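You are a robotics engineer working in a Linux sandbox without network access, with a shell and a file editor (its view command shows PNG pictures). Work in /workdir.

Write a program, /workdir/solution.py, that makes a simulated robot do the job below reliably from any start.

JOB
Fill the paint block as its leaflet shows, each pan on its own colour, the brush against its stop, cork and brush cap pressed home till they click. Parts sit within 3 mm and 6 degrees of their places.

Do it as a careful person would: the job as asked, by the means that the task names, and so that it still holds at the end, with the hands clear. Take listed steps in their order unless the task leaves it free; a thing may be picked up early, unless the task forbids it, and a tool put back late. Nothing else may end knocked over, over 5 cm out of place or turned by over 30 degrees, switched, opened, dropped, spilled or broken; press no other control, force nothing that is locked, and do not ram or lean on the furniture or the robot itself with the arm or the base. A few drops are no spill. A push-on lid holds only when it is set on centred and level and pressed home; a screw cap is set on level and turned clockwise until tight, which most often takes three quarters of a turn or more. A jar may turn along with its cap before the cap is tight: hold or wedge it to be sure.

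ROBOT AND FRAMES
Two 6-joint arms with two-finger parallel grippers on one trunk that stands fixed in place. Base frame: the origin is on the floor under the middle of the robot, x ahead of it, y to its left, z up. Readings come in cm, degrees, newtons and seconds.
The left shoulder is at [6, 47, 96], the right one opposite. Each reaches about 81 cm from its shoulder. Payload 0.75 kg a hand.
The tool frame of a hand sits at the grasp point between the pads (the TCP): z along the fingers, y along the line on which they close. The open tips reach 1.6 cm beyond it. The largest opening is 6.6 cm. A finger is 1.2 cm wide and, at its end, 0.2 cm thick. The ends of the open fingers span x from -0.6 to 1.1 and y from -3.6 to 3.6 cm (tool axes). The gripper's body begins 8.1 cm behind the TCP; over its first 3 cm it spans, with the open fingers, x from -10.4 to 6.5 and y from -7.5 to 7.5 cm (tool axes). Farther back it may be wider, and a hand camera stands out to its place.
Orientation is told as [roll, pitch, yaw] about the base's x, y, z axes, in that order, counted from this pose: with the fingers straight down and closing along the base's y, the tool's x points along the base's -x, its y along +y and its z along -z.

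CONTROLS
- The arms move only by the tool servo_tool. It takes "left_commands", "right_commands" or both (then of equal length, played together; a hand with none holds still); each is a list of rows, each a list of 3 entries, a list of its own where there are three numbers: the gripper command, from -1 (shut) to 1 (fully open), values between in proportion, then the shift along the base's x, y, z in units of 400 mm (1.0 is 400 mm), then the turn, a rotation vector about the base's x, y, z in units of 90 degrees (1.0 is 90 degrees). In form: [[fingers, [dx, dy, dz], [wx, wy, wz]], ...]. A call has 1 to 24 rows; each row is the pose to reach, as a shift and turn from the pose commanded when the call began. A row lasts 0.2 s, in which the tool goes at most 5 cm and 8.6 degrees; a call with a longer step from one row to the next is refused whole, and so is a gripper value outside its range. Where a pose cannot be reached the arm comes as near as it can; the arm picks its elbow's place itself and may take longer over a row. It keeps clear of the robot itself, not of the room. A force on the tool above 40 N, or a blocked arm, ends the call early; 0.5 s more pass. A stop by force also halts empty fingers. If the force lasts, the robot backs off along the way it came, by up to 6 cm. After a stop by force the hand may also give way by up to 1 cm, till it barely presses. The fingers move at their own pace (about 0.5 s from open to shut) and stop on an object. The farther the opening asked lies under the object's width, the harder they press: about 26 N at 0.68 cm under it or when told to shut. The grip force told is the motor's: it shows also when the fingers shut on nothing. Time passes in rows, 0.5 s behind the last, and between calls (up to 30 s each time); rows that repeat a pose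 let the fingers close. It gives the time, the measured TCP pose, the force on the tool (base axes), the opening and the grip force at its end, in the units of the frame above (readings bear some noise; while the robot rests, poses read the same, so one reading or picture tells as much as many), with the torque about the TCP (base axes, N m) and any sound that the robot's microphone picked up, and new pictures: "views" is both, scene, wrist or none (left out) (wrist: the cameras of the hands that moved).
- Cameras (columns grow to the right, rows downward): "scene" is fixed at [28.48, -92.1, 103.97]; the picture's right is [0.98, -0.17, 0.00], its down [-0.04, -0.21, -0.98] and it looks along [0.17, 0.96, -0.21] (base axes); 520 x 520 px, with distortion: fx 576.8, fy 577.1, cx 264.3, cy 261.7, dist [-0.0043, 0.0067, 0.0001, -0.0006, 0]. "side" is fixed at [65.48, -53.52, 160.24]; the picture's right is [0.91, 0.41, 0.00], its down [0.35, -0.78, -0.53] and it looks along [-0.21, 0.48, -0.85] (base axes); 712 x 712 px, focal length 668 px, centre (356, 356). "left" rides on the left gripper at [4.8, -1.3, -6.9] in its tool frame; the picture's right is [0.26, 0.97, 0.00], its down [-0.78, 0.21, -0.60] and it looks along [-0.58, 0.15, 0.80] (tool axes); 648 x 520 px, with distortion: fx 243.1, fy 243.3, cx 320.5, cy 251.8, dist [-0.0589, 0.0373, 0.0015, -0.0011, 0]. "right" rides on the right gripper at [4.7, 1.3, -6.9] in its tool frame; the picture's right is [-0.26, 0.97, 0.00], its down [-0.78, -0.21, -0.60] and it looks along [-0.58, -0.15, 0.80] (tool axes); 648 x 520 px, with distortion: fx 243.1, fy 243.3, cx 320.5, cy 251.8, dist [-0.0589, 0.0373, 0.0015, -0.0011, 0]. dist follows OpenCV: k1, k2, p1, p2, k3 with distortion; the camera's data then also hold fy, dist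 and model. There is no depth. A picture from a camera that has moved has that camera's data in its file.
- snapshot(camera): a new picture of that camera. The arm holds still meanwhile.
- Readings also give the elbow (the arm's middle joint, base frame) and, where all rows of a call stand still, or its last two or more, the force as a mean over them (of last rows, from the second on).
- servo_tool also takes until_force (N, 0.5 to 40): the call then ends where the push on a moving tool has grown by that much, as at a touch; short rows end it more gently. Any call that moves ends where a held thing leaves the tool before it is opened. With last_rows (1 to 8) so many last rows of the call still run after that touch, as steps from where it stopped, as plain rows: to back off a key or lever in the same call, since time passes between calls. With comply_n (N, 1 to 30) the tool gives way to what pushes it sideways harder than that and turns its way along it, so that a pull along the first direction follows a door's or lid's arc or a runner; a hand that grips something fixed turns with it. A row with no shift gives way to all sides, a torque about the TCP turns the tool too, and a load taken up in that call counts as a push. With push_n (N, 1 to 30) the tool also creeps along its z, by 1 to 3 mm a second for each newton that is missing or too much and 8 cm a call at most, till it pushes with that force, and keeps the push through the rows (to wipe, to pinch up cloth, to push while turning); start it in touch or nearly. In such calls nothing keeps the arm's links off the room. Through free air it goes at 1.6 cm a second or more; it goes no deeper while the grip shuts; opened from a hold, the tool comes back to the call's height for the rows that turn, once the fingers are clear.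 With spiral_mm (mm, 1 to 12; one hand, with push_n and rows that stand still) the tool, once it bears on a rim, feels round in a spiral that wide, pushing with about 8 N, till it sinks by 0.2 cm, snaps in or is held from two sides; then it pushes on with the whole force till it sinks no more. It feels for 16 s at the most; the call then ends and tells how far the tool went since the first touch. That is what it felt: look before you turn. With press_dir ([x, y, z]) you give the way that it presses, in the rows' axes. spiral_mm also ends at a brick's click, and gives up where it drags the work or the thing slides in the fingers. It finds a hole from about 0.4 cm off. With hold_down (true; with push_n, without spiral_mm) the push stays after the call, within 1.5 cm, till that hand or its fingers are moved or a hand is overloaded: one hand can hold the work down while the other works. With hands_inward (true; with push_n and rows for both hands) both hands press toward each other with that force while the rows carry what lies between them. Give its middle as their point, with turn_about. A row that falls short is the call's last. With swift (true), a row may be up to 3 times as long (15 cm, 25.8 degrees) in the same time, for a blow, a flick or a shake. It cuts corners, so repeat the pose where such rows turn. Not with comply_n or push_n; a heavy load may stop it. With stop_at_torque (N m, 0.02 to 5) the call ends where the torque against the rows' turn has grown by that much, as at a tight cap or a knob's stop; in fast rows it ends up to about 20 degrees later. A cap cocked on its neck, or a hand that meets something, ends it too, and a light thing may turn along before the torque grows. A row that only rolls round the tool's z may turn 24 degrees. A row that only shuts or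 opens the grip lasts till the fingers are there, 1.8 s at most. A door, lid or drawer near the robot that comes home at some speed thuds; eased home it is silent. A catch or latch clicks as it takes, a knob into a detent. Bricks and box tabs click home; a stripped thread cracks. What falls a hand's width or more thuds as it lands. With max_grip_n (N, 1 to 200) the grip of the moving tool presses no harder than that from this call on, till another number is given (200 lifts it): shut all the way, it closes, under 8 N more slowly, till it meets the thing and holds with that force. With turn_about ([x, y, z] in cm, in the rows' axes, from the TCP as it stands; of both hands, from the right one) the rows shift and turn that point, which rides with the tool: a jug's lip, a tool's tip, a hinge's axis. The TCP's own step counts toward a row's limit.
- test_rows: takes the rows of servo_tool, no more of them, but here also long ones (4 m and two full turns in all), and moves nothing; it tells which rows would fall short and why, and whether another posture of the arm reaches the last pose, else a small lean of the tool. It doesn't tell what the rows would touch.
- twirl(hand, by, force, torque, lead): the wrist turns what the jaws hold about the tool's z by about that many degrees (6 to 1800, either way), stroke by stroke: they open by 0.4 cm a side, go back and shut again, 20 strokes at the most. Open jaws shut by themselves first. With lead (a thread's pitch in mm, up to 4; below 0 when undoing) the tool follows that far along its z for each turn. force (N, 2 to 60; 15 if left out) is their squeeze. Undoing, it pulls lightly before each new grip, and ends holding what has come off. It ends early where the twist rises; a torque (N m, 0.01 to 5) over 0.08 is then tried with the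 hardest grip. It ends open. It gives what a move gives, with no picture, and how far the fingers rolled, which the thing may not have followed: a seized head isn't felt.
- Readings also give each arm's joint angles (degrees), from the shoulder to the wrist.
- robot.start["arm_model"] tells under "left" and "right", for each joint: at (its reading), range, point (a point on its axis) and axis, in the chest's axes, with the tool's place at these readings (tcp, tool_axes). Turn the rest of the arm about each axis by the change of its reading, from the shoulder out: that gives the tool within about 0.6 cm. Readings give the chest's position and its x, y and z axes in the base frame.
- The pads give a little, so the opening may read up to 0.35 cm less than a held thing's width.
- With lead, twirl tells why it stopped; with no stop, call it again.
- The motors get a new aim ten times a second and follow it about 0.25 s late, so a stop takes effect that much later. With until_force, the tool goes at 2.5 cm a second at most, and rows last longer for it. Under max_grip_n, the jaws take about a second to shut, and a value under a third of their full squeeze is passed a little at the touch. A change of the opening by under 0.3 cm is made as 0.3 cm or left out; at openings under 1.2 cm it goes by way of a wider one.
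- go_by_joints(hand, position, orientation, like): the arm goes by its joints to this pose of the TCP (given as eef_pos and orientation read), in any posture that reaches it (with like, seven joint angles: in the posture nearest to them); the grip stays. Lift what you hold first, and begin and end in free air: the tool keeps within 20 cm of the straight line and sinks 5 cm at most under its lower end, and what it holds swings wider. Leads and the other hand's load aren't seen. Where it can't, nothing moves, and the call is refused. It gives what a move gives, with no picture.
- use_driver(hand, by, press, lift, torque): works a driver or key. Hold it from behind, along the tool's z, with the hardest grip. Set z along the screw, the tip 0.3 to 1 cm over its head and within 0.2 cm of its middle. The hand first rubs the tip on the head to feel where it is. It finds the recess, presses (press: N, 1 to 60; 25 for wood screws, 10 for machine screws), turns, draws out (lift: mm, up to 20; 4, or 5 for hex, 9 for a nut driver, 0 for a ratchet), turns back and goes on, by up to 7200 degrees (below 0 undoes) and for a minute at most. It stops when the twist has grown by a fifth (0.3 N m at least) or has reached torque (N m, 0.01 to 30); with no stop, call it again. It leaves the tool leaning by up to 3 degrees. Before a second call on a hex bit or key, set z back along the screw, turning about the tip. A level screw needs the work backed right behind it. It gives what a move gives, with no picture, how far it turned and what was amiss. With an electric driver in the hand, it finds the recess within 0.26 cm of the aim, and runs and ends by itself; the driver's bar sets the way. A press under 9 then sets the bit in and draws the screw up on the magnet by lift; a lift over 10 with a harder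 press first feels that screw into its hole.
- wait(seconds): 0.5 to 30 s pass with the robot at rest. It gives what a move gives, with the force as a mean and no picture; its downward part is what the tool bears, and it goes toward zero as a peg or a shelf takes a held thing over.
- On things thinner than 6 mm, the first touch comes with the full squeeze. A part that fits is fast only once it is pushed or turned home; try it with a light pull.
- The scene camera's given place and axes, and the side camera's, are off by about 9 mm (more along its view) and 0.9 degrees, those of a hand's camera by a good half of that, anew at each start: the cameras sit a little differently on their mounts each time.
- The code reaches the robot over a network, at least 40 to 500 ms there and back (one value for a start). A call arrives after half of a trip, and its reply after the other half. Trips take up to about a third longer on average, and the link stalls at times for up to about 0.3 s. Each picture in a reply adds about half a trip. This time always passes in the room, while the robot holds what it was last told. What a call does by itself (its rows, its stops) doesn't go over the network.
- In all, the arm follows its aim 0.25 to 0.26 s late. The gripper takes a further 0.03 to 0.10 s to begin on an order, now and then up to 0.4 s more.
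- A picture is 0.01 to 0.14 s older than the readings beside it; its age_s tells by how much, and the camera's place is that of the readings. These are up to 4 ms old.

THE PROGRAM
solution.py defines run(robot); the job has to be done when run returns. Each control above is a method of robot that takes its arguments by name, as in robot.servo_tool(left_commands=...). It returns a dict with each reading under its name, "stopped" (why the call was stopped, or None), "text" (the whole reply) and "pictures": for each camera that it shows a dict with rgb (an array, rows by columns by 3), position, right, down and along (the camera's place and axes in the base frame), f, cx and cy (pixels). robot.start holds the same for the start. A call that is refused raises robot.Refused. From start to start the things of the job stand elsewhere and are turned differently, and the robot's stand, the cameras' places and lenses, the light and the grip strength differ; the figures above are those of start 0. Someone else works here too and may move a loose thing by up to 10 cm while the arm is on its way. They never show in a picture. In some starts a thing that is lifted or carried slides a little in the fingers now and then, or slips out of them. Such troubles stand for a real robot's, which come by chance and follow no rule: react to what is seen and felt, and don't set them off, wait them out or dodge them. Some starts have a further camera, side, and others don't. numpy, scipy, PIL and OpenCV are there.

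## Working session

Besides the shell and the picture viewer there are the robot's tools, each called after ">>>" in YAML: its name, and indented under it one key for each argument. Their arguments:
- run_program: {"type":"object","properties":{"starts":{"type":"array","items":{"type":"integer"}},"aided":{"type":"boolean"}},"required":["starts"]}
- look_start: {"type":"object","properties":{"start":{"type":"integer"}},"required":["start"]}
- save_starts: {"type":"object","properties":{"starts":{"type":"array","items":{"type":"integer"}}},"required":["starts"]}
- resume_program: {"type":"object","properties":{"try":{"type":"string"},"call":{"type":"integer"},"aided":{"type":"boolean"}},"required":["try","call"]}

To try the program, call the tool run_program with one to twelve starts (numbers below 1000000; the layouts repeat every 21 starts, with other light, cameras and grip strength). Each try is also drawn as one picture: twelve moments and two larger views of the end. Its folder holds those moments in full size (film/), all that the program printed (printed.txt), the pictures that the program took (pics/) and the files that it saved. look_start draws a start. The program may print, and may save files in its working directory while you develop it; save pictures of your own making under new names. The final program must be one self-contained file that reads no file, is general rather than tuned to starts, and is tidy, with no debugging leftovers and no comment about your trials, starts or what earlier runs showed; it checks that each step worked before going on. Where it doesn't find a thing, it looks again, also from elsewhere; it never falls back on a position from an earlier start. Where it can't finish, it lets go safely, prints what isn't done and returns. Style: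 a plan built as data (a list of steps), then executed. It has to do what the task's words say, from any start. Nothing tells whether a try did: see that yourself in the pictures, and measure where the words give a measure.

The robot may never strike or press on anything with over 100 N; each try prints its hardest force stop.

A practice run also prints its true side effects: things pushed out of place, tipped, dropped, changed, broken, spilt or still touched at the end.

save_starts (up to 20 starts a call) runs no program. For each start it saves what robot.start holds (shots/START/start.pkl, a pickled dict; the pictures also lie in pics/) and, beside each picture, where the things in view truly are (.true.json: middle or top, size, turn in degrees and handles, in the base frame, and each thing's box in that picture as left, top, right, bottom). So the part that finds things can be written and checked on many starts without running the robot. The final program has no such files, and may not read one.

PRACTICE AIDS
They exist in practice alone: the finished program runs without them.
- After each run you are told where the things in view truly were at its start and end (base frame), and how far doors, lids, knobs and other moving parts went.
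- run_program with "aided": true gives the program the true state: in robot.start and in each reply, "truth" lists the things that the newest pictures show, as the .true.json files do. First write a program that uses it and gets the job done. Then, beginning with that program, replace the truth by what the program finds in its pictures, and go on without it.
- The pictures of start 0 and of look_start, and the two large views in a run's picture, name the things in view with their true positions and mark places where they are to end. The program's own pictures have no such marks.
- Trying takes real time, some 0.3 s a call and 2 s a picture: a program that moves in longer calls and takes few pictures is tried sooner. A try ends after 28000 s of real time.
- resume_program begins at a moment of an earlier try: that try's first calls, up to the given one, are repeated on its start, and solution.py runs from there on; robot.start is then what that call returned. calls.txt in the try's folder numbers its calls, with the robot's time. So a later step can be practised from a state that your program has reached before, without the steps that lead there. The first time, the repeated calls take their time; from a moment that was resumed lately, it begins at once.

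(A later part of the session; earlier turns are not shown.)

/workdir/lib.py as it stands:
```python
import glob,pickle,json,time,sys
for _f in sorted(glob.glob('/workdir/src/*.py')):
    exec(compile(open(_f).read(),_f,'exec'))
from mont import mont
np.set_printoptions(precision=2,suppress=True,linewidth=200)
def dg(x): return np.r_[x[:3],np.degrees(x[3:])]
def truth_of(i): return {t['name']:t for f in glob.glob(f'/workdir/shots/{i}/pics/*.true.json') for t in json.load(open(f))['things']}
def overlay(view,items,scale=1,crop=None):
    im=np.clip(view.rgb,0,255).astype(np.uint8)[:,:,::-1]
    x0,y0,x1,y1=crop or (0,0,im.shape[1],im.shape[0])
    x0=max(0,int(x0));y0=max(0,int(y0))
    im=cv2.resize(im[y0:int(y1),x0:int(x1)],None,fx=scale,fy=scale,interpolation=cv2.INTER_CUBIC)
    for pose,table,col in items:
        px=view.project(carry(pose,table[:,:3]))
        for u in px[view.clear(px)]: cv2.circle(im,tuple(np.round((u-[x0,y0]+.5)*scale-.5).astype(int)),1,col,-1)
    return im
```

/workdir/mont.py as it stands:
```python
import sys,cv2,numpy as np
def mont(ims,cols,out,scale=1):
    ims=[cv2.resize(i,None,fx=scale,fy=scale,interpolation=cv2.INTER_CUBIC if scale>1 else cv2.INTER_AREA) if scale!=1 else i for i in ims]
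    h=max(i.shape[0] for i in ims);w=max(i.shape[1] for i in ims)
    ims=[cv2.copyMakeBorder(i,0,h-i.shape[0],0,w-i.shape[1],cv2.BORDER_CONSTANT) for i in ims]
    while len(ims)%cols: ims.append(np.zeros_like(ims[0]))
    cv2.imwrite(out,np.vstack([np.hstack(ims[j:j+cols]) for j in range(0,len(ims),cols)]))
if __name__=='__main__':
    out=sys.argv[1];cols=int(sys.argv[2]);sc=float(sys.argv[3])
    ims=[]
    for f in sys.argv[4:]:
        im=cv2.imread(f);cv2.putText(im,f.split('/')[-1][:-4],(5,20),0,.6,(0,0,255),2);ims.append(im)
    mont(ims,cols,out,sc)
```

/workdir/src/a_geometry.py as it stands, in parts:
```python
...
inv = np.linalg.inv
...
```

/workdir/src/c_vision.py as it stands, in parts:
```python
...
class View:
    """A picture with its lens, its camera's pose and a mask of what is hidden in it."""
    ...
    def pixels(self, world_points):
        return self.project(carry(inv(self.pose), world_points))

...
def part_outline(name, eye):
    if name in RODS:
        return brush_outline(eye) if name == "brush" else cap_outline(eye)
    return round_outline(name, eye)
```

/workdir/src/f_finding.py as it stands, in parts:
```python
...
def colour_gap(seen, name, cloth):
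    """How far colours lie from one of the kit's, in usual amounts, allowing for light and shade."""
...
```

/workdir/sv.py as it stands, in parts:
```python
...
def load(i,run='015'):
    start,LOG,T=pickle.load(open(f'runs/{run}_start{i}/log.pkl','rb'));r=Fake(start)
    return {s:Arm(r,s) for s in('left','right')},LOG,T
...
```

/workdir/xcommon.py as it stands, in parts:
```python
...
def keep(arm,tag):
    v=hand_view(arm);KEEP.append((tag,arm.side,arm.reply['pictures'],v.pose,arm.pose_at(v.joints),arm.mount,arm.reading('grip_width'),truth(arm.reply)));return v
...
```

```bash
cd /workdir && wc -l src/*.py && cut -c1-230 runs/016_start0/dev.txt | grep -v "block left\|block right" | head -120
```

```text
   95 src/a_geometry.py
   37 src/b_kit.py
  299 src/c_vision.py
  226 src/d_arm.py
   80 src/e_sight.py
  226 src/f_finding.py
   96 src/g_bench.py
  229 src/h_scene.py
  195 src/i_hands.py
  137 src/j_block.py
  193 src/k_job.py
   36 src/l_run.py
 1849 total
[0] == look over the table t 1
[19] block [ 55.78  -7.92 -99.1 ] front 36.5 {'red': [40.4, -7.2], 'orange': [53.6, 16.8], 'yellow': [54.2, 23.6], 'blue': [61.8, 16.4], 'purple': [41.8, 24.9], 'pink': [63.3, 11.2], 'black': [43.6, 18.3], 'brown': [41.8, 12.2], '
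[19] == draw the block near t 30
[19] route [[55.8, -7.9, -99.1], [55.8, -2.0, -99.1], [46.0, -2.0, -99.1]] ['red', 'green']
[19] pick red right at [40.4  -7.16 73.88] lean 9 swerve 0
[21]    sight red 1.00 0.99 [40.39 -7.14 73.93] [-0.01  0.02  0.05  0.13 -0.45 -0.  ]
[24]    picked True 2.66 [-0.24  0.   -0.06 -0.15 -0.6  -0.19]
[25]    feel red 0.98 [ 0.08 -0.01  0.1  -0.13 -0.65  0.  ]
[28]    sight red 1.00 1.00 [ 46.46 -23.95  73.95] [-0.01 -0.   -0.05 -0.01 -0.13 -0.  ]
[28]    put at [ 46.5 -24.   74. ]
[28] route [[55.8, -7.9, -99.1], [55.8, -2.0, -99.1], [46.0, -2.0, -99.1]] ['green']
[28] pick green left at [56.38  7.61 73.91] lean 18 swerve 0
[30]    sight green 1.00 1.00 [56.3   7.68 73.94] [-0.08  0.07  0.04  0.01 -0.72  0.  ]
[33]    picked True 2.62 [-0.56  0.   -0.32  0.2  -0.8  -0.38]
[34]    feel green 1.00 [ 0.05  0.01  0.04  0.95 -0.11  0.  ]
[37]    sight green 1.00 1.00 [57.8  12.35 73.97] [-0.01  0.01 -0.03 -0.04 -0.2  -0.  ]
[37]    put at [57.5 12.5 74. ]
[37] route [[55.8, -7.9, -99.1], [55.8, -2.0, -99.1], [46.0, -2.0, -99.1]] []
[37] stroke right [-0.19 -1.41  1.21] lean 30 6.1 [ 55.78  -2.   -99.11]
[45] route [[56.3, -3.2, -100.9], [56.3, -3.2, -100.9], [46.0, -2.0, -99.7]] []
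[45] stroke right [-0.19 -1.41  1.21] lean 30 6.1 [ 46.    -2.   -99.75]
[52] route [[46.7, -2.3, -100.4], [46.7, -2.3, -100.4], [46.0, -2.0, -99.7]] []
[52] == seat the red pan t 34
[52] pick red right at [ 46.46 -23.95  73.95] lean 18 swerve 0
[53]    sight red 1.00 0.97 [ 46.46 -23.95  73.93] [-0.   -0.   -0.01  0.01  0.04  0.  ]
[55]    picked True 2.66 [ 0.1   0.    0.08  0.07  0.28 -0.  ]
[56]    feel red 0.97 [ 0.07 -0.   -0.01  0.47 -0.77  0.  ]
[59]    guide swerve 0 [-0.55 -0.11  0.57] F[-5 -5  1] | [0.03 0.01 0.26] F[-5 -6  1] | [ 0.11  0.03 -0.04] F[5 5 0]
[61]    seated? red 0.94 0.88 [ 0.02  0.07 -0.03 -0.35 -0.13  0.  ]
[61] == seat the orange pan t 34
[61] pick orange left at [53.65 16.79 73.91] lean 30 swerve 0
[63]    sight orange 1.00 0.91 [53.51 16.94 74.02] [-0.13  0.15  0.11  0.44 -0.74  0.  ]
[65]    picked True 2.66 [-0.1   0.   -0.17 -0.38 -0.   -0.53]
[66]    feel orange 0.99 [ 0.03 -0.01  0.11 -0.04  0.28 -0.  ]
[69]    guide swerve 0 [-0.08 -0.15  1.37] F[ 4 -4 -2] | [-0.04 -0.1   0.27] F[-5  4  3] | [ 0.08 -0.1   0.26] F[ 2 -2  3]
[71]    seated? orange 0.99 0.92 [ 0.04 -0.03 -0.03 -0.02 -0.    0.  ]
[71] == seat the yellow pan t 35
[71] pick yellow left at [54.18 23.55 73.99] lean 24 swerve 0
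[72]    sight yellow 1.00 1.00 [53.96 23.76 74.07] [-0.21  0.2   0.08 -0.57 -0.5  -0.  ]
[75]    picked True 2.66 [-0.05  0.    0.08 -0.16 -0.24 -0.15]
[76]    feel yellow 0.98 [ 0.03  0.    0.1   0.21 -0.44  0.  ]
[79]    guide swerve 0 [-0.4   0.12  1.02] F[ 0 -1  1] | [ 0.07 -0.07  0.25] F[-5  5  1] | [ 0.12 -0.02  0.01] F[ 3 -4  1]
[81]    seated? yellow 0.97 0.96 [ 0.11 -0.04 -0.07 -0.11 -0.27 -0.  ]
[81] == seat the blue pan t 36
[81] pick blue left at [61.79 16.38 73.96] lean 27 swerve 0
[82]    sight blue 1.00 0.96 [61.47 16.72 74.02] [-0.31  0.34  0.07 -0.36 -0.9  -0.  ]
[85]    picked True 2.62 [-0.07  0.   -0.06 -0.17 -0.02 -0.13]
[86]    feel blue 0.95 [ 0.03  0.    0.08 -0.16 -0.15  0.  ]
[89]    guide swerve 0 [-0.5  -0.11  0.69] F[-4  5  2] | [ 0.05 -0.03  0.49] F[-4  4  4] | [ 0.11 -0.02  0.11] F[ 4 -6  1]
[91]    seated? blue 1.00 0.99 [ 0.09 -0.01 -0.05 -0.15 -0.15 -0.  ]
[91] == seat the purple pan t 37
[91] pick purple left at [41.84 24.9  74.05] lean 21 swerve 0
[92]    sight purple 1.00 0.99 [41.53 25.13 74.11] [-0.31  0.23  0.07 -0.07 -0.19 -0.  ]
[94]    picked True 2.66 [ 0.03  0.   -0.06 -0.27  0.05 -0.  ]
[95]    feel purple 0.97 [ 0.06 -0.    0.03  0.05 -0.39  0.  ]
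[98]    guide swerve 0 [-0.32  0.13  0.9 ] F[1 0 0] | [ 0.09 -0.09  0.22] F[-4  5  2] | [ 0.08 -0.06  0.03] F[ 5 -5  0]
[100]    seated? purple 1.00 0.96 [ 0.04  0.05 -0.03 -0.17 -0.25  0.  ]
[100] == seat the pink pan t 37
[100] pick pink left at [63.35 11.15 73.95] lean 27 swerve 0
[101]    sight pink 0.98 0.97 [63.07 11.5  74.  ] [-0.27  0.34  0.05 -0.63 -0.73  0.  ]
[104]    picked True 2.66 [ 0.35  0.    0.01  0.1   0.68 -0.22]
[105]    feel pink 0.95 [ 0.07  0.01  0.13  0.83 -0.09  0.  ]
[108]    guide swerve 0 [-0.28 -0.11  0.66] F[0 1 6] | [ 0.12 -0.1   0.26] F[-3  4  6] | [ 0.1  -0.08  0.2 ] F[ 3 -4  1]
[110]    seated? pink 1.00 0.99 [-0.02  0.03  0.01 -0.14 -0.01  0.  ]
[110] == seat the black pan t 38
[110] pick black left at [43.57 18.34 73.97] lean 18 swerve 0
[111]    sight black 1.00 0.99 [43.26 18.59 74.01] [-0.31  0.24  0.04 -0.32 -0.03 -0.  ]
[113]    picked True 2.66 [-0.21  0.   -0.02 -0.36 -0.03 -0.44]
[114]    feel black 0.97 [ 0.03 -0.01  0.07 -0.06 -0.26  0.  ]
[117]    guide swerve 0 [-0.66  0.26  0.7 ] F[ 0  0 10] | [ 0.14 -0.11  0.33] F[-3  5  5] | [ 0.15 -0.12  0.05] F[ 5 -7  2]
[119]    seated? black 1.00 0.99 [-0.04  0.04 -0.03 -0.07  0.05 -0.  ]
[119] == seat the brown pan t 39
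[119] pick brown left at [41.8  12.21 73.97] lean 15 swerve -10
[120]    sight brown 1.00 0.99 [41.5  12.43 73.99] [-0.3   0.21  0.03 -0.53 -0.36 -0.  ]
[122]    picked True 2.66 [-0.16  0.   -0.09 -0.37 -0.03 -0.15]
[123]    feel brown 1.00 [ 0.16  0.    0.03 -0.22 -0.68  0.  ]
[126]    guide swerve 0 [-0.48  0.09  0.85] F[-5  5  0] | [ 0.03 -0.12  0.45] F[-5  6  5] | [ 0.13 -0.14  0.05] F[ 4 -7  0]
[128]    seated? brown 1.00 0.98 [-0.04  0.02 -0.01 -0.43 -0.22  0.  ]
[128] == seat the green pan t 40
[128] pick green left at [57.8  12.35 73.97] lean 12 swerve 0
[129]    sight green 1.00 0.99 [57.83 12.42 73.96] [ 0.02  0.07 -0.01 -0.06 -0.15 -0.  ]
[131]    picked True 2.66 [ 0.    0.   -0.21 -0.32  0.12 -0.09]
[132]    feel green 0.97 [ 0.05  0.    0.02  0.2  -0.52  0.  ]
[135]    guide swerve 0 [-0.38 -0.07  1.01] F[ 0 -1  0] | [ 0.04 -0.13  0.36] F[-3  3  6] | [ 0.09 -0.11  0.06] F[ 4 -5  1]
[137]    seated? green 1.00 0.99 [-0.01  0.04 -0.04 -0.35 -0.65  0.  ]
[137] == seat the dish t 41
[137] pick dish right at [ 58.82 -32.88  74.02] lean 9 swerve 0
[139]    sight dish 0.97 0.97 [ 58.73 -32.85  73.99] [-0.1   0.03 -0.04 -0.05  0.24 -0.  ]
[142]    picked True 4.58 [-0.15  0.   -0.15  0.2   0.03  0.28]
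[143]    feel dish 0.91 [ 0.15 -0.01  0.1   0.11 -0.96 -0.  ]
[146]    guide swerve 0 [-0.51 -0.07  0.88] F[0 0 1] | [-0.02 -0.11  0.31] F[-4 -6  0] | [ 0.08  0.01 -0.07] F[ 4  5 -1]
[148]    seated? dish 0.99 0.98 [-0.01  0.06 -0.03  0.03 -0.61 -0.  ]
[148] == seat the pot t 41
[148] pick pot right at [ 50.89 -44.25  73.8 ] lean 9 swerve 0
[149]    sight pot 0.86 0.81 [ 50.8  -44.03  73.8 ] [-0.11  0.22 -0.01  0.14  0.48 -0.  ]
[151]    picked True 3.88 [-0.14  0.    0.04 -0.07  0.11  0.15]
[152]    feel pot 0.94 [-0.01  0.    0.06  0.13 -0.2   0.  ]
[155]    guide swerve -10 [ 0.05 -0.04  1.17] F[0 0 1] | [0.09 0.05 0.32] F[1 0 1] | [ 0.01 -0.06 -0.03] F[ 8  5 -2]
[157]    seated? pot 0.89 0.82 [ 0.09 -0.08 -0.11 -0.39 -0.35  0.  ]
[157] == cork the pot t 42
[157] pick cork right at [ 40.19 -30.95  73.85] lean 9 swerve 0
[158]    sight cork 0.97 0.95 [ 40.22 -30.79  73.88] [ 0.04  0.15  0.03  0.3   0.36 -0.  ]
[160]    picked True 3.81 [-0.17  0.    0.02  0.12  0.06  0.17]
[161]    feel cork 0.91 [-0.14  0.04  0.06  0.47  1.03 -0.  ]
[164]    guide swerve 0 [-0.17 -0.09  0.82] F[ 7  6 -1] | [-0.04  0.1   0.45] F[-1 -2  2] | [0.05 0.03 0.19] F[3 2 2]
[166]    seated? cork 0.98 0.97 [ 0.1   0.08  0.09  0.14 -0.12 -0.  ]
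[170]    press [('right', array([-0., -0., -6.]), array([50.54, -9.17, 80.56]), [-0.9, -0.9, 6.9])]
[171]    press [('right', array([ -0.,  -0., -11.]), array([50.34, -9.4 , 80.38]), [-0.6, -0.4, 8.8])]
[172]    note ['heard: snap'] None
[172]    press [('right', array([ -0.,  -0., -16.]), array([50.23, -9.59, 80.28]), [-0.9, 0.5, 16.4])]
[173]    press [('right', array([0., 0., 0.]), array([50.22, -9.5 , 80.36]), [1.4, 1.9, 0.7])]
[175]    seated? cork 0.90 0.89 [-0.04 -0.01  0.06 -0.29  1.18 -0.  ]
[175] == lay the brush against its stop t 43
[175] pick brush right at [ 41.32 -18.98  75.29] lean 15 swerve -132
[176]    sight brush 0.64 0.61 [ 41.4  -18.75  75.11] [ 0.08  0.23 -0.18  0.14 -0.01 -0.21]
[178]    picked True 1.15 [-0.02  0.    0.04  0.32  0.37  0.43]
[179]    feel brush 0.79 [-0.   -0.    0.07 -0.    1.19  0.46]
[182]    guide swerve -154 [0.59 0.03 0.61] F[-4 -4  1] | [ 0.34  0.14 -0.06] F[-5 -5  4] | [-0.08  0.09 -0.04] F[-6 -8  5]
[184]    brush_miss brush 0.76 [-0.09  0.09  0.01 -0.    1.32  0.06]
[184] == cap the brush t 44
```

```bash
cd /workdir; sed -n '/cap the brush/,$p' runs/016_start0/dev.txt | cut -c1-200 | head -22; echo; for s in 14 8; do sed -n '/lay the brush/,$p' runs/016_start$s/dev.txt | cut -c1-200 | head -28; echo; done; grep -B8 -A1 "TROUBLE" runs/016_start10/dev.txt | cut -c1-200
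```

```text
[184] == cap the brush t 44
[186]    block right 1.00 14 [-0.01 -0.11  0.03  0.23 -0.13 -0.03]
[186]    sight cap 1.00 0.73 [ 52.93 -23.04  74.39] [ 0.24  0.81  0.01  0.02 -0.08  3.66]
[186]    mouth True [16.17  3.32  0.  ] [255.   254.63 179.26] [ 52.93 -23.04  74.39] -28.690616591075692
[186] pick cap right at [ 52.93 -23.04  74.39] lean 0 swerve -56
[187]    block right 0.00 0 [-0.8   1.16  0.   -0.   -0.    0.  ]
[187]    sight cap 0.75 0.74 [ 52.71 -22.92  74.39] [-0.21  0.12 -0.   -0.21 -0.41  0.7 ]
[190]    picked True 1.23 [-0.16  0.   -0.13 -0.37 -0.3  -0.64]
[192]    block right 1.00 57 [-0.03 -0.14 -0.21 -1.17  0.15  0.18]
[192]    feel cap 0.96 [-0.02  0.02 -0.02  0.   -1.42 -1.41]
[194]    block right 0.77 233 [ 0.05 -0.05  0.01 -0.16 -0.14 -0.02]
[194]    FOUND BLOCK [46.69 -2.05 -1.75]
[196]    block right 0.97 59 [-0.07 -0.11 -0.25 -1.33  0.25  0.1 ]
[196]    feel cap 0.98 [-0.01 -0.01 -0.03 -0.   -1.86  0.38]
[198]    block right 0.69 232 [-0.   -0.02  0.02 -0.15 -0.07  0.01]
[198]    FOUND BLOCK [46.69 -2.08 -1.75]
[200]    block right 0.98 59 [-0.05 -0.09 -0.25 -1.42  0.2   0.11]
[200]    feel cap 0.96 [ 0.01 -0.   -0.    0.    0.96  0.12]
[202]    block right 0.78 232 [-0.    0.02  0.01 -0.15 -0.18 -0.07]
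[202]    FOUND BLOCK [46.68 -2.06 -1.75]
[202] TROUBLE the cap doesn't come over its place ['act', 'cap_brush', 'bring']
[202] == make safe t 46

[192] == lay the brush against its stop t 45
[192] pick brush right at [ 56.88 -22.72  75.08] lean 15 swerve -149
[193]    block right 0.70 23 [ 0.41 -0.47 -0.01 -0.84  0.09  0.02]
[193]    sight brush 0.88 0.78 [ 56.71 -22.47  75.26] [-0.17  0.25  0.18  0.04 -0.02 -1.05]
[195]    picked True 1.15 [ 0.04  0.   -0.05  0.4   0.11  0.03]
[197]    block right 0.77 165 [-0.11 -0.03  0.09 -0.15  0.15 -0.04]
[197]    feel brush 0.87 [-0.04 -0.01  0.03  0.    0.61 -0.01]
[200]    guide swerve -159 [0.33 0.14 0.96] F[-4 -5  0] | [0.57 0.09 0.04] F[-1 -1  8] | [0.06 0.15 0.03] F[ -7 -12   8]
[202]    block right 0.78 183 [ 0.04  0.1   0.05 -0.24  0.23 -0.32]
[202]    brush_miss brush 0.67 [ 0.19  0.03 -0.04 -0.    0.92  0.56]
[202] == cap the brush t 46
[204]    block right 0.49 154 [-0.05 -0.3   0.08 -0.4  -0.07 -0.1 ]
[204]    sight cap 0.97 0.89 [ 41.15 -20.71  74.6 ] [ 0.   -0.05  0.15  0.07 -0.4  -0.71]
[204]    mouth True [108.2  100.    53.87] [252.65 220.86 132.3 ] [ 41.15 -20.71  74.6 ] 9.534759126187781
[204] pick cap right at [ 41.15 -20.71  74.6 ] lean 0 swerve -27
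[205]    block right 0.89 36 [-0.02 -0.27  0.16 -0.76 -0.26 -0.38]
[205]    sight cap 0.97 0.95 [ 41.07 -20.71  74.48] [-0.08  0.   -0.11  0.02 -0.15  0.43]
[208]    picked True 1.18 [-0.18  0.   -0.2  -0.3  -0.5  -0.03]
[210]    block right 0.96 57 [ 0.13  0.02 -0.25 -1.43  0.96 -0.27]
[210]    feel cap 0.94 [-0.02 -0.01  0.08 -0.   -3.12  0.37]
[212]    block right 0.74 231 [ 0.08  0.04  0.01 -0.29  0.27  0.04]
[212]    FOUND BLOCK [45.72  1.64 -1.79]
[214]    block right 1.00 56 [ 0.04 -0.05 -0.3  -1.82  1.03 -0.25]
[214]    feel cap 0.94 [-0.    0.   -0.03 -0.   -0.99  0.1 ]
[216]    block right 0.74 231 [-0.03  0.    0.01 -0.26  0.21  0.01]
[216]    FOUND BLOCK [45.7   1.64 -1.79]
[218]    block right 1.00 59 [ 0.05 -0.03 -0.26 -1.67  1.07 -0.32]
[218]    feel cap 1.00 [-0.01  0.   -0.01 -0.   -0.12 -0.04]

[258] == lay the brush against its stop t 51
[258] pick brush right at [ 44.82 -16.52  75.27] lean 15 swerve -122
[259]    block right 0.60 218 [ 0.03  0.05 -0.05  0.03  0.19 -0.02]
[259]    sight brush 0.85 0.79 [ 44.86 -16.49  75.24] [ 0.04  0.03 -0.04  0.86  0.09 -0.53]
[261]    picked True 1.16 [0.01 0.   0.05 0.07 0.13 0.41]
[262]    block right 0.79 136 [-0.03  0.11 -0.01 -0.22 -0.13 -0.19]
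[262]    feel brush 0.92 [ 0.03 -0.01 -0.05 -0.    1.01  0.01]
[265]    guide swerve -144 [0.74 0.03 0.56] F[-4 -5  2] | [ 0.54  0.08 -0.02] F[-5 -7  3] | [ 0.18  0.21 -0.03] F[ -6 -10   6]
[267]    block right 0.77 163 [ 0.07  0.08  0.02 -0.24 -0.12 -0.36]
[267]    brush_miss brush 0.82 [ 0.27  0.15 -0.02 -0.    1.3   0.92]
[267] == cap the brush t 52
[269]    block right 0.88 16 [ 0.1  -0.13 -0.05 -0.63  0.17  0.15]
[269]    sight cap 0.96 0.81 [ 44.88 -31.14  74.13] [ 0.58  0.28 -0.25 -0.04 -1.65  1.17]
[269]    mouth True [9.65 0.87 0.  ] [255.   252.75 153.97] [ 44.88 -31.14  74.13] -0.38359535654667065
[269] pick cap right at [ 44.88 -31.14  74.13] lean 0 swerve -23
[270]    block right 0.00 0 [-1.02  0.98  0.   -0.   -0.   -0.  ]
[270]    sight cap 0.93 0.91 [ 44.06 -31.27  73.95] [-0.82 -0.13 -0.18 -0.   -0.07  0.17]
[272]    note ['stops so far: 1, the hardest at 40 N', 'stopped in row 1 (right hand): the force on the tool passed its limit at 40 N (the readings are from after the stop); the commanded pose is now 
[272] TROUBLE the right arm stopped: stopped in row 1 (right hand): the force on the tool passed its limit at 40 N (the readings are from after the stop); the commanded pose is now the measured one ['
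[272] == make safe t 52
[273]    note ['stops so far: 1, the hardest at 40 N'] None
[274]    note ['stops so far: 1, the hardest at 40 N'] None
[274] == cap the brush t 52
[275]    note ['stops so far: 1, the hardest at 40 N'] None
[275]    block right 0.93 14 [ 0.37  0.23  0.05  0.28  0.32 -0.2 ]
[275]    sight cap 1.00 0.85 [ 44.91 -31.92  74.03] [ 0.85 -0.65  0.08  0.03 -1.41 -1.38]
[275]    mouth True [8.9  1.11 0.  ] [255.   236.64 142.81] [ 44.91 -31.92  74.03] -1.5873112871665138
[275] pick cap right at [ 44.91 -31.92  74.03] lean 0 swerve -23

[67]    guide swerve 0 [-0.04  0.08  1.1 ] F[-1 -2  1] | [-0.02 -0.04  0.19] F[-6 -4  3] | [ 0.14 -0.04  0.04] F[3 2 2]
[69]    block right 0.81 112 [-0.03  0.03  0.03 -0.37  0.15 -0.17]
[69]    seated? yellow 0.96 0.55 [ 0.08 -0.02 -0.02 -0.39  0.19 -0.  ]
[69] == seat the blue pan t 35
[69] pick blue right at [55.73  2.33 73.85] lean 33 swerve 0
[70]    block right 1.00 16 [ 0.12 -0.03 -0.04 -0.37 -0.2  -0.28]
[70]    sight blue 0.98 0.97 [55.67  2.41 73.97] [-0.06  0.07  0.11 -0.33 -0.23  0.  ]
[73]    picked True 2.66 [-0.5   0.   -0.19 -0.04 -0.67 -0.29]
[73] TROUBLE the blue can't be put home as it is held ['act', 'seat', 'insert', 'bring']
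[73] == make safe t 35
--
[111] == seat the pink pan t 38
[111] pick pink right at [62.9  -0.65 74.01] lean 51 swerve 0
[112]    block right 1.00 12 [ 0.    0.01 -0.07  0.2   0.03 -0.21]
[112]    sight pink 0.89 0.86 [62.85 -0.63 74.01] [-0.04  0.03  0.    0.24 -0.72  0.  ]
[114]    picked True 2.65 [ 0.02  0.   -0.1   0.28  0.46  0.17]
[116]    block right 0.73 198 [-0.01 -0.01 -0.03  0.04 -0.08 -0.1 ]
[116]    feel pink 0.53 [-0.06 -0.03 -0.09 -0.42  0.93  0.  ]
[116]    feel pink 0.28 [ 0.99  0.05 -0.11  1.32  1.67 -0.01]
[116] TROUBLE the pink sits badly in the fingers ['act', 'seat', 'insert', 'fetch', 'set_aside', 'g', 'put_down', 'feel']
[116] == make safe t 39
[120]    block right 0.89 47 [-0.06 -0.02  0.05 -0.22 -0.18 -0.42]
[120]    feel pink 0.32 [-0.05 -0.02  0.08 -0.51  0.11  0.  ]
[120]    feel pink 0.56 [-1.59  0.01  0.26 -1.11  2.06  0.02]
[120] TROUBLE the pink sits badly in the fingers ['act', 'recover', 'g', 'put_down', 'feel']
[120] == seat the pink pan t 39
[120] TROUBLE 'pink' ['act', 'seat', 'insert', 'fetch', '<genexpr>', 'grasps']
[120] end block [ 54.99 -16.45 -92.5 ]
```

```bash
cd /workdir && grep -B4 "TROUBLE the orange" runs/016_start8/dev.txt | cut -c1-160; grep -B12 -m1 "TROUBLE the pot" runs/016_start8/dev.txt | cut -c1-160; grep -h "stroke\|route" runs/016_start{8,14,10}/dev.txt | cut -c1-150; cat > kv.py <<'E'
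from lib import *
def kview(k):
    v=View(k['pic']);v.hidden=np.unpackbits(k['hidden']).reshape(v.hidden.shape);v.cloth=k['cloth'];v.tool=k['tool']
    if v.cloth is not None:v.bare=(colour_gap(v.smooth,"cloth",v.cloth)<0.75).astype(np.uint8)
    return v
def keeps(run,i):return pickle.load(open(f'runs/{run}_start{i}/keep.pkl','rb'))
def crop(v,P,r,size=300,items=()):
    c=v.pixels(P[:3,3]);im=overlay(v,items,size/(2*r),(c[0]-r,c[1]-r,c[0]+r,c[1]+r));return im
E
cat > g8.py <<'E'
from kv import *
ims=[]
for i in (0,14,8):
    for k in [k for k in keeps('016',i) if k['tag']=='mouth'][:2]:
        v=kview(k);ims.append(crop(v,k['pose'],50,260))
mont(ims,6,'my/g2.png')
k=[k for k in keeps('016',0) if k['tag']=='feel' and k['name']=='cap'][0];a=overlay(kview(k),[])
k=[k for k in keeps('016',10) if k['tag']=='feel' and k['name']=='pink'][0];v=kview(k);P=inv(v.pose)@k['fit'];b=overlay(v,[(P,part_outline('pink',inv(P)[:3,3]),(0,0,255))])
mont([np.hstack([a,b]),cv2.imread('my/g2.png')],1,'my/g1.png')
im=cv2.imread('my/g1.png');cv2.imwrite('my/g1.png',im[:790])
E
python g8.py
```

```text
[86] pick orange left at [66.24 22.11 74.04] lean 21 swerve 0
[87]    block left 0.00 0 [-1.03  0.97  0.   -0.   -0.    0.  ]
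[87]    sight orange 1.00 0.62 [66.13 22.15 73.97] [-0.12  0.04 -0.07 -0.19  0.21 -0.  ]
[90]    picked True 2.67 [-0.43  0.   -0.3   0.09 -0.66 -0.15]
[90] TROUBLE the orange can't be put home as it is held ['act', 'seat', 'insert', 'bring']
--
[96] pick orange left at [64.25 22.66 73.97] lean 18 swerve 0
[97]    block left 0.00 0 [-1.03  0.97  0.   -0.   -0.    0.  ]
[97]    sight orange 0.99 0.66 [64.27 22.68 73.96] [ 0.02  0.02 -0.01 -0.07 -0.17  0.  ]
[100]    picked True 2.67 [-0.6   0.   -0.31 -0.2  -1.1   0.73]
[100] TROUBLE the orange can't be put home as it is held ['act', 'seat', 'insert', 'bring']
[196]    block right 0.73 98 [-0.04 -0.04 -0.03 -0.52  0.86  0.01]
[196]    feel pot 0.92 [ 0.03 -0.01 -0.04  0.05 -0.1  -0.  ]
[197]    block right 0.90 252 [ 0.04  0.01  0.04 -0.62  0.49 -0.01]
[197]    FOUND BLOCK [46.16  1.26 -1.54]
[198]    block right 0.69 108 [-0.08 -0.07 -0.03 -0.35  0.68 -0.04]
[198]    feel pot 0.88 [ 0.   -0.   -0.   -0.04 -0.01 -0.  ]
[199]    block right 0.90 253 [-0.02  0.03  0.05 -0.52  0.35 -0.04]
[199]    FOUND BLOCK [46.16  1.28 -1.54]
[200]    block right 0.68 109 [-0.07 -0.09 -0.02 -0.2   0.66 -0.02]
[200]    feel pot 0.89 [ 0.   -0.   -0.   -0.   -0.03  0.  ]
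[201]    block right 0.91 253 [-0.02 -0.02  0.02 -0.58  0.42 -0.06]
[201]    FOUND BLOCK [46.15  1.26 -1.54]
[201] TROUBLE the pot doesn't come over its place ['act', 'seat', 'insert', 'bring']
[19] route [[58.4, -10.9, -84.4], [58.4, 2.0, -84.4], [45.2, 2.0, -84.4]] ['green', 'dish', 'red', 'pink']
[27] route [[58.3, -10.8, -84.4], [58.3, 2.0, -84.4], [45.2, 2.0, -84.4]] ['green', 'dish', 'pink']
[36] route [[58.4, -10.8, -84.4], [58.4, 2.0, -84.4], [45.2, 2.0, -84.4]] ['green', 'pink']
[45] route [[58.4, -10.8, -84.4], [58.4, 2.0, -84.4], [45.2, 2.0, -84.4]] ['pink']
[53] route [[58.4, -10.8, -84.5], [58.4, 2.0, -84.5], [45.2, 2.0, -84.5]] []
[53] stroke right [-0.01 -1.59  1.09] lean 40 6.1 [ 58.37   0.4  -84.48]
[61] route [[59.3, -1.0, -86.6], [52.3, 2.0, -86.6], [45.2, 2.0, -86.6]] []
[61] stroke right [-0.01 -1.59  1.09] lean 40 6.1 [ 52.3    2.   -86.63]
[68] route [[52.9, 1.3, -87.3], [52.9, 1.3, -87.3], [45.2, 2.0, -87.3]] []
[68] stroke right [-0.19 -1.41  1.21] lean 30 6.1 [ 45.25   2.   -87.28]
[75] route [[46.1, 1.2, -88.4], [45.7, 1.6, -88.4], [45.2, 2.0, -88.4]] []
[19] route [[55.6, -3.9, 177.4], [55.6, -3.9, 177.4], [45.0, 2.0, 260.3]] ['cork', 'red', 'green']
[27] route [[55.6, -3.9, 177.3], [55.6, -3.9, 177.3], [45.0, 2.0, 260.3]] ['cork', 'green']
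[36] route [[55.6, -3.9, 177.4], [55.6, -3.9, 177.4], [45.0, 2.0, 260.3]] ['green']
[44] route [[55.6, -3.9, 177.4], [55.6, -3.9, 177.4], [45.0, 2.0, 260.3]] []
[44] stroke right [1.91 3.4  1.29] lean 20 4.3 [ 45.     2.   260.28]
[53] route [[45.4, 1.6, -101.7], [45.4, 1.6, -101.7], [45.0, 2.0, -99.7]] []
[19] route [[56.6, -16.3, -90.0], [55.7, -16.1, -90.0], [54.8, -16.0, -90.0]] []
[19] stroke right [-0.42 -1.18  1.3 ] lean 0 6.1 [ 54.75 -16.   -89.98]
[28] route [[54.8, -16.6, -92.4], [54.8, -16.6, -92.4], [54.8, -16.0, -92.4]] []
```

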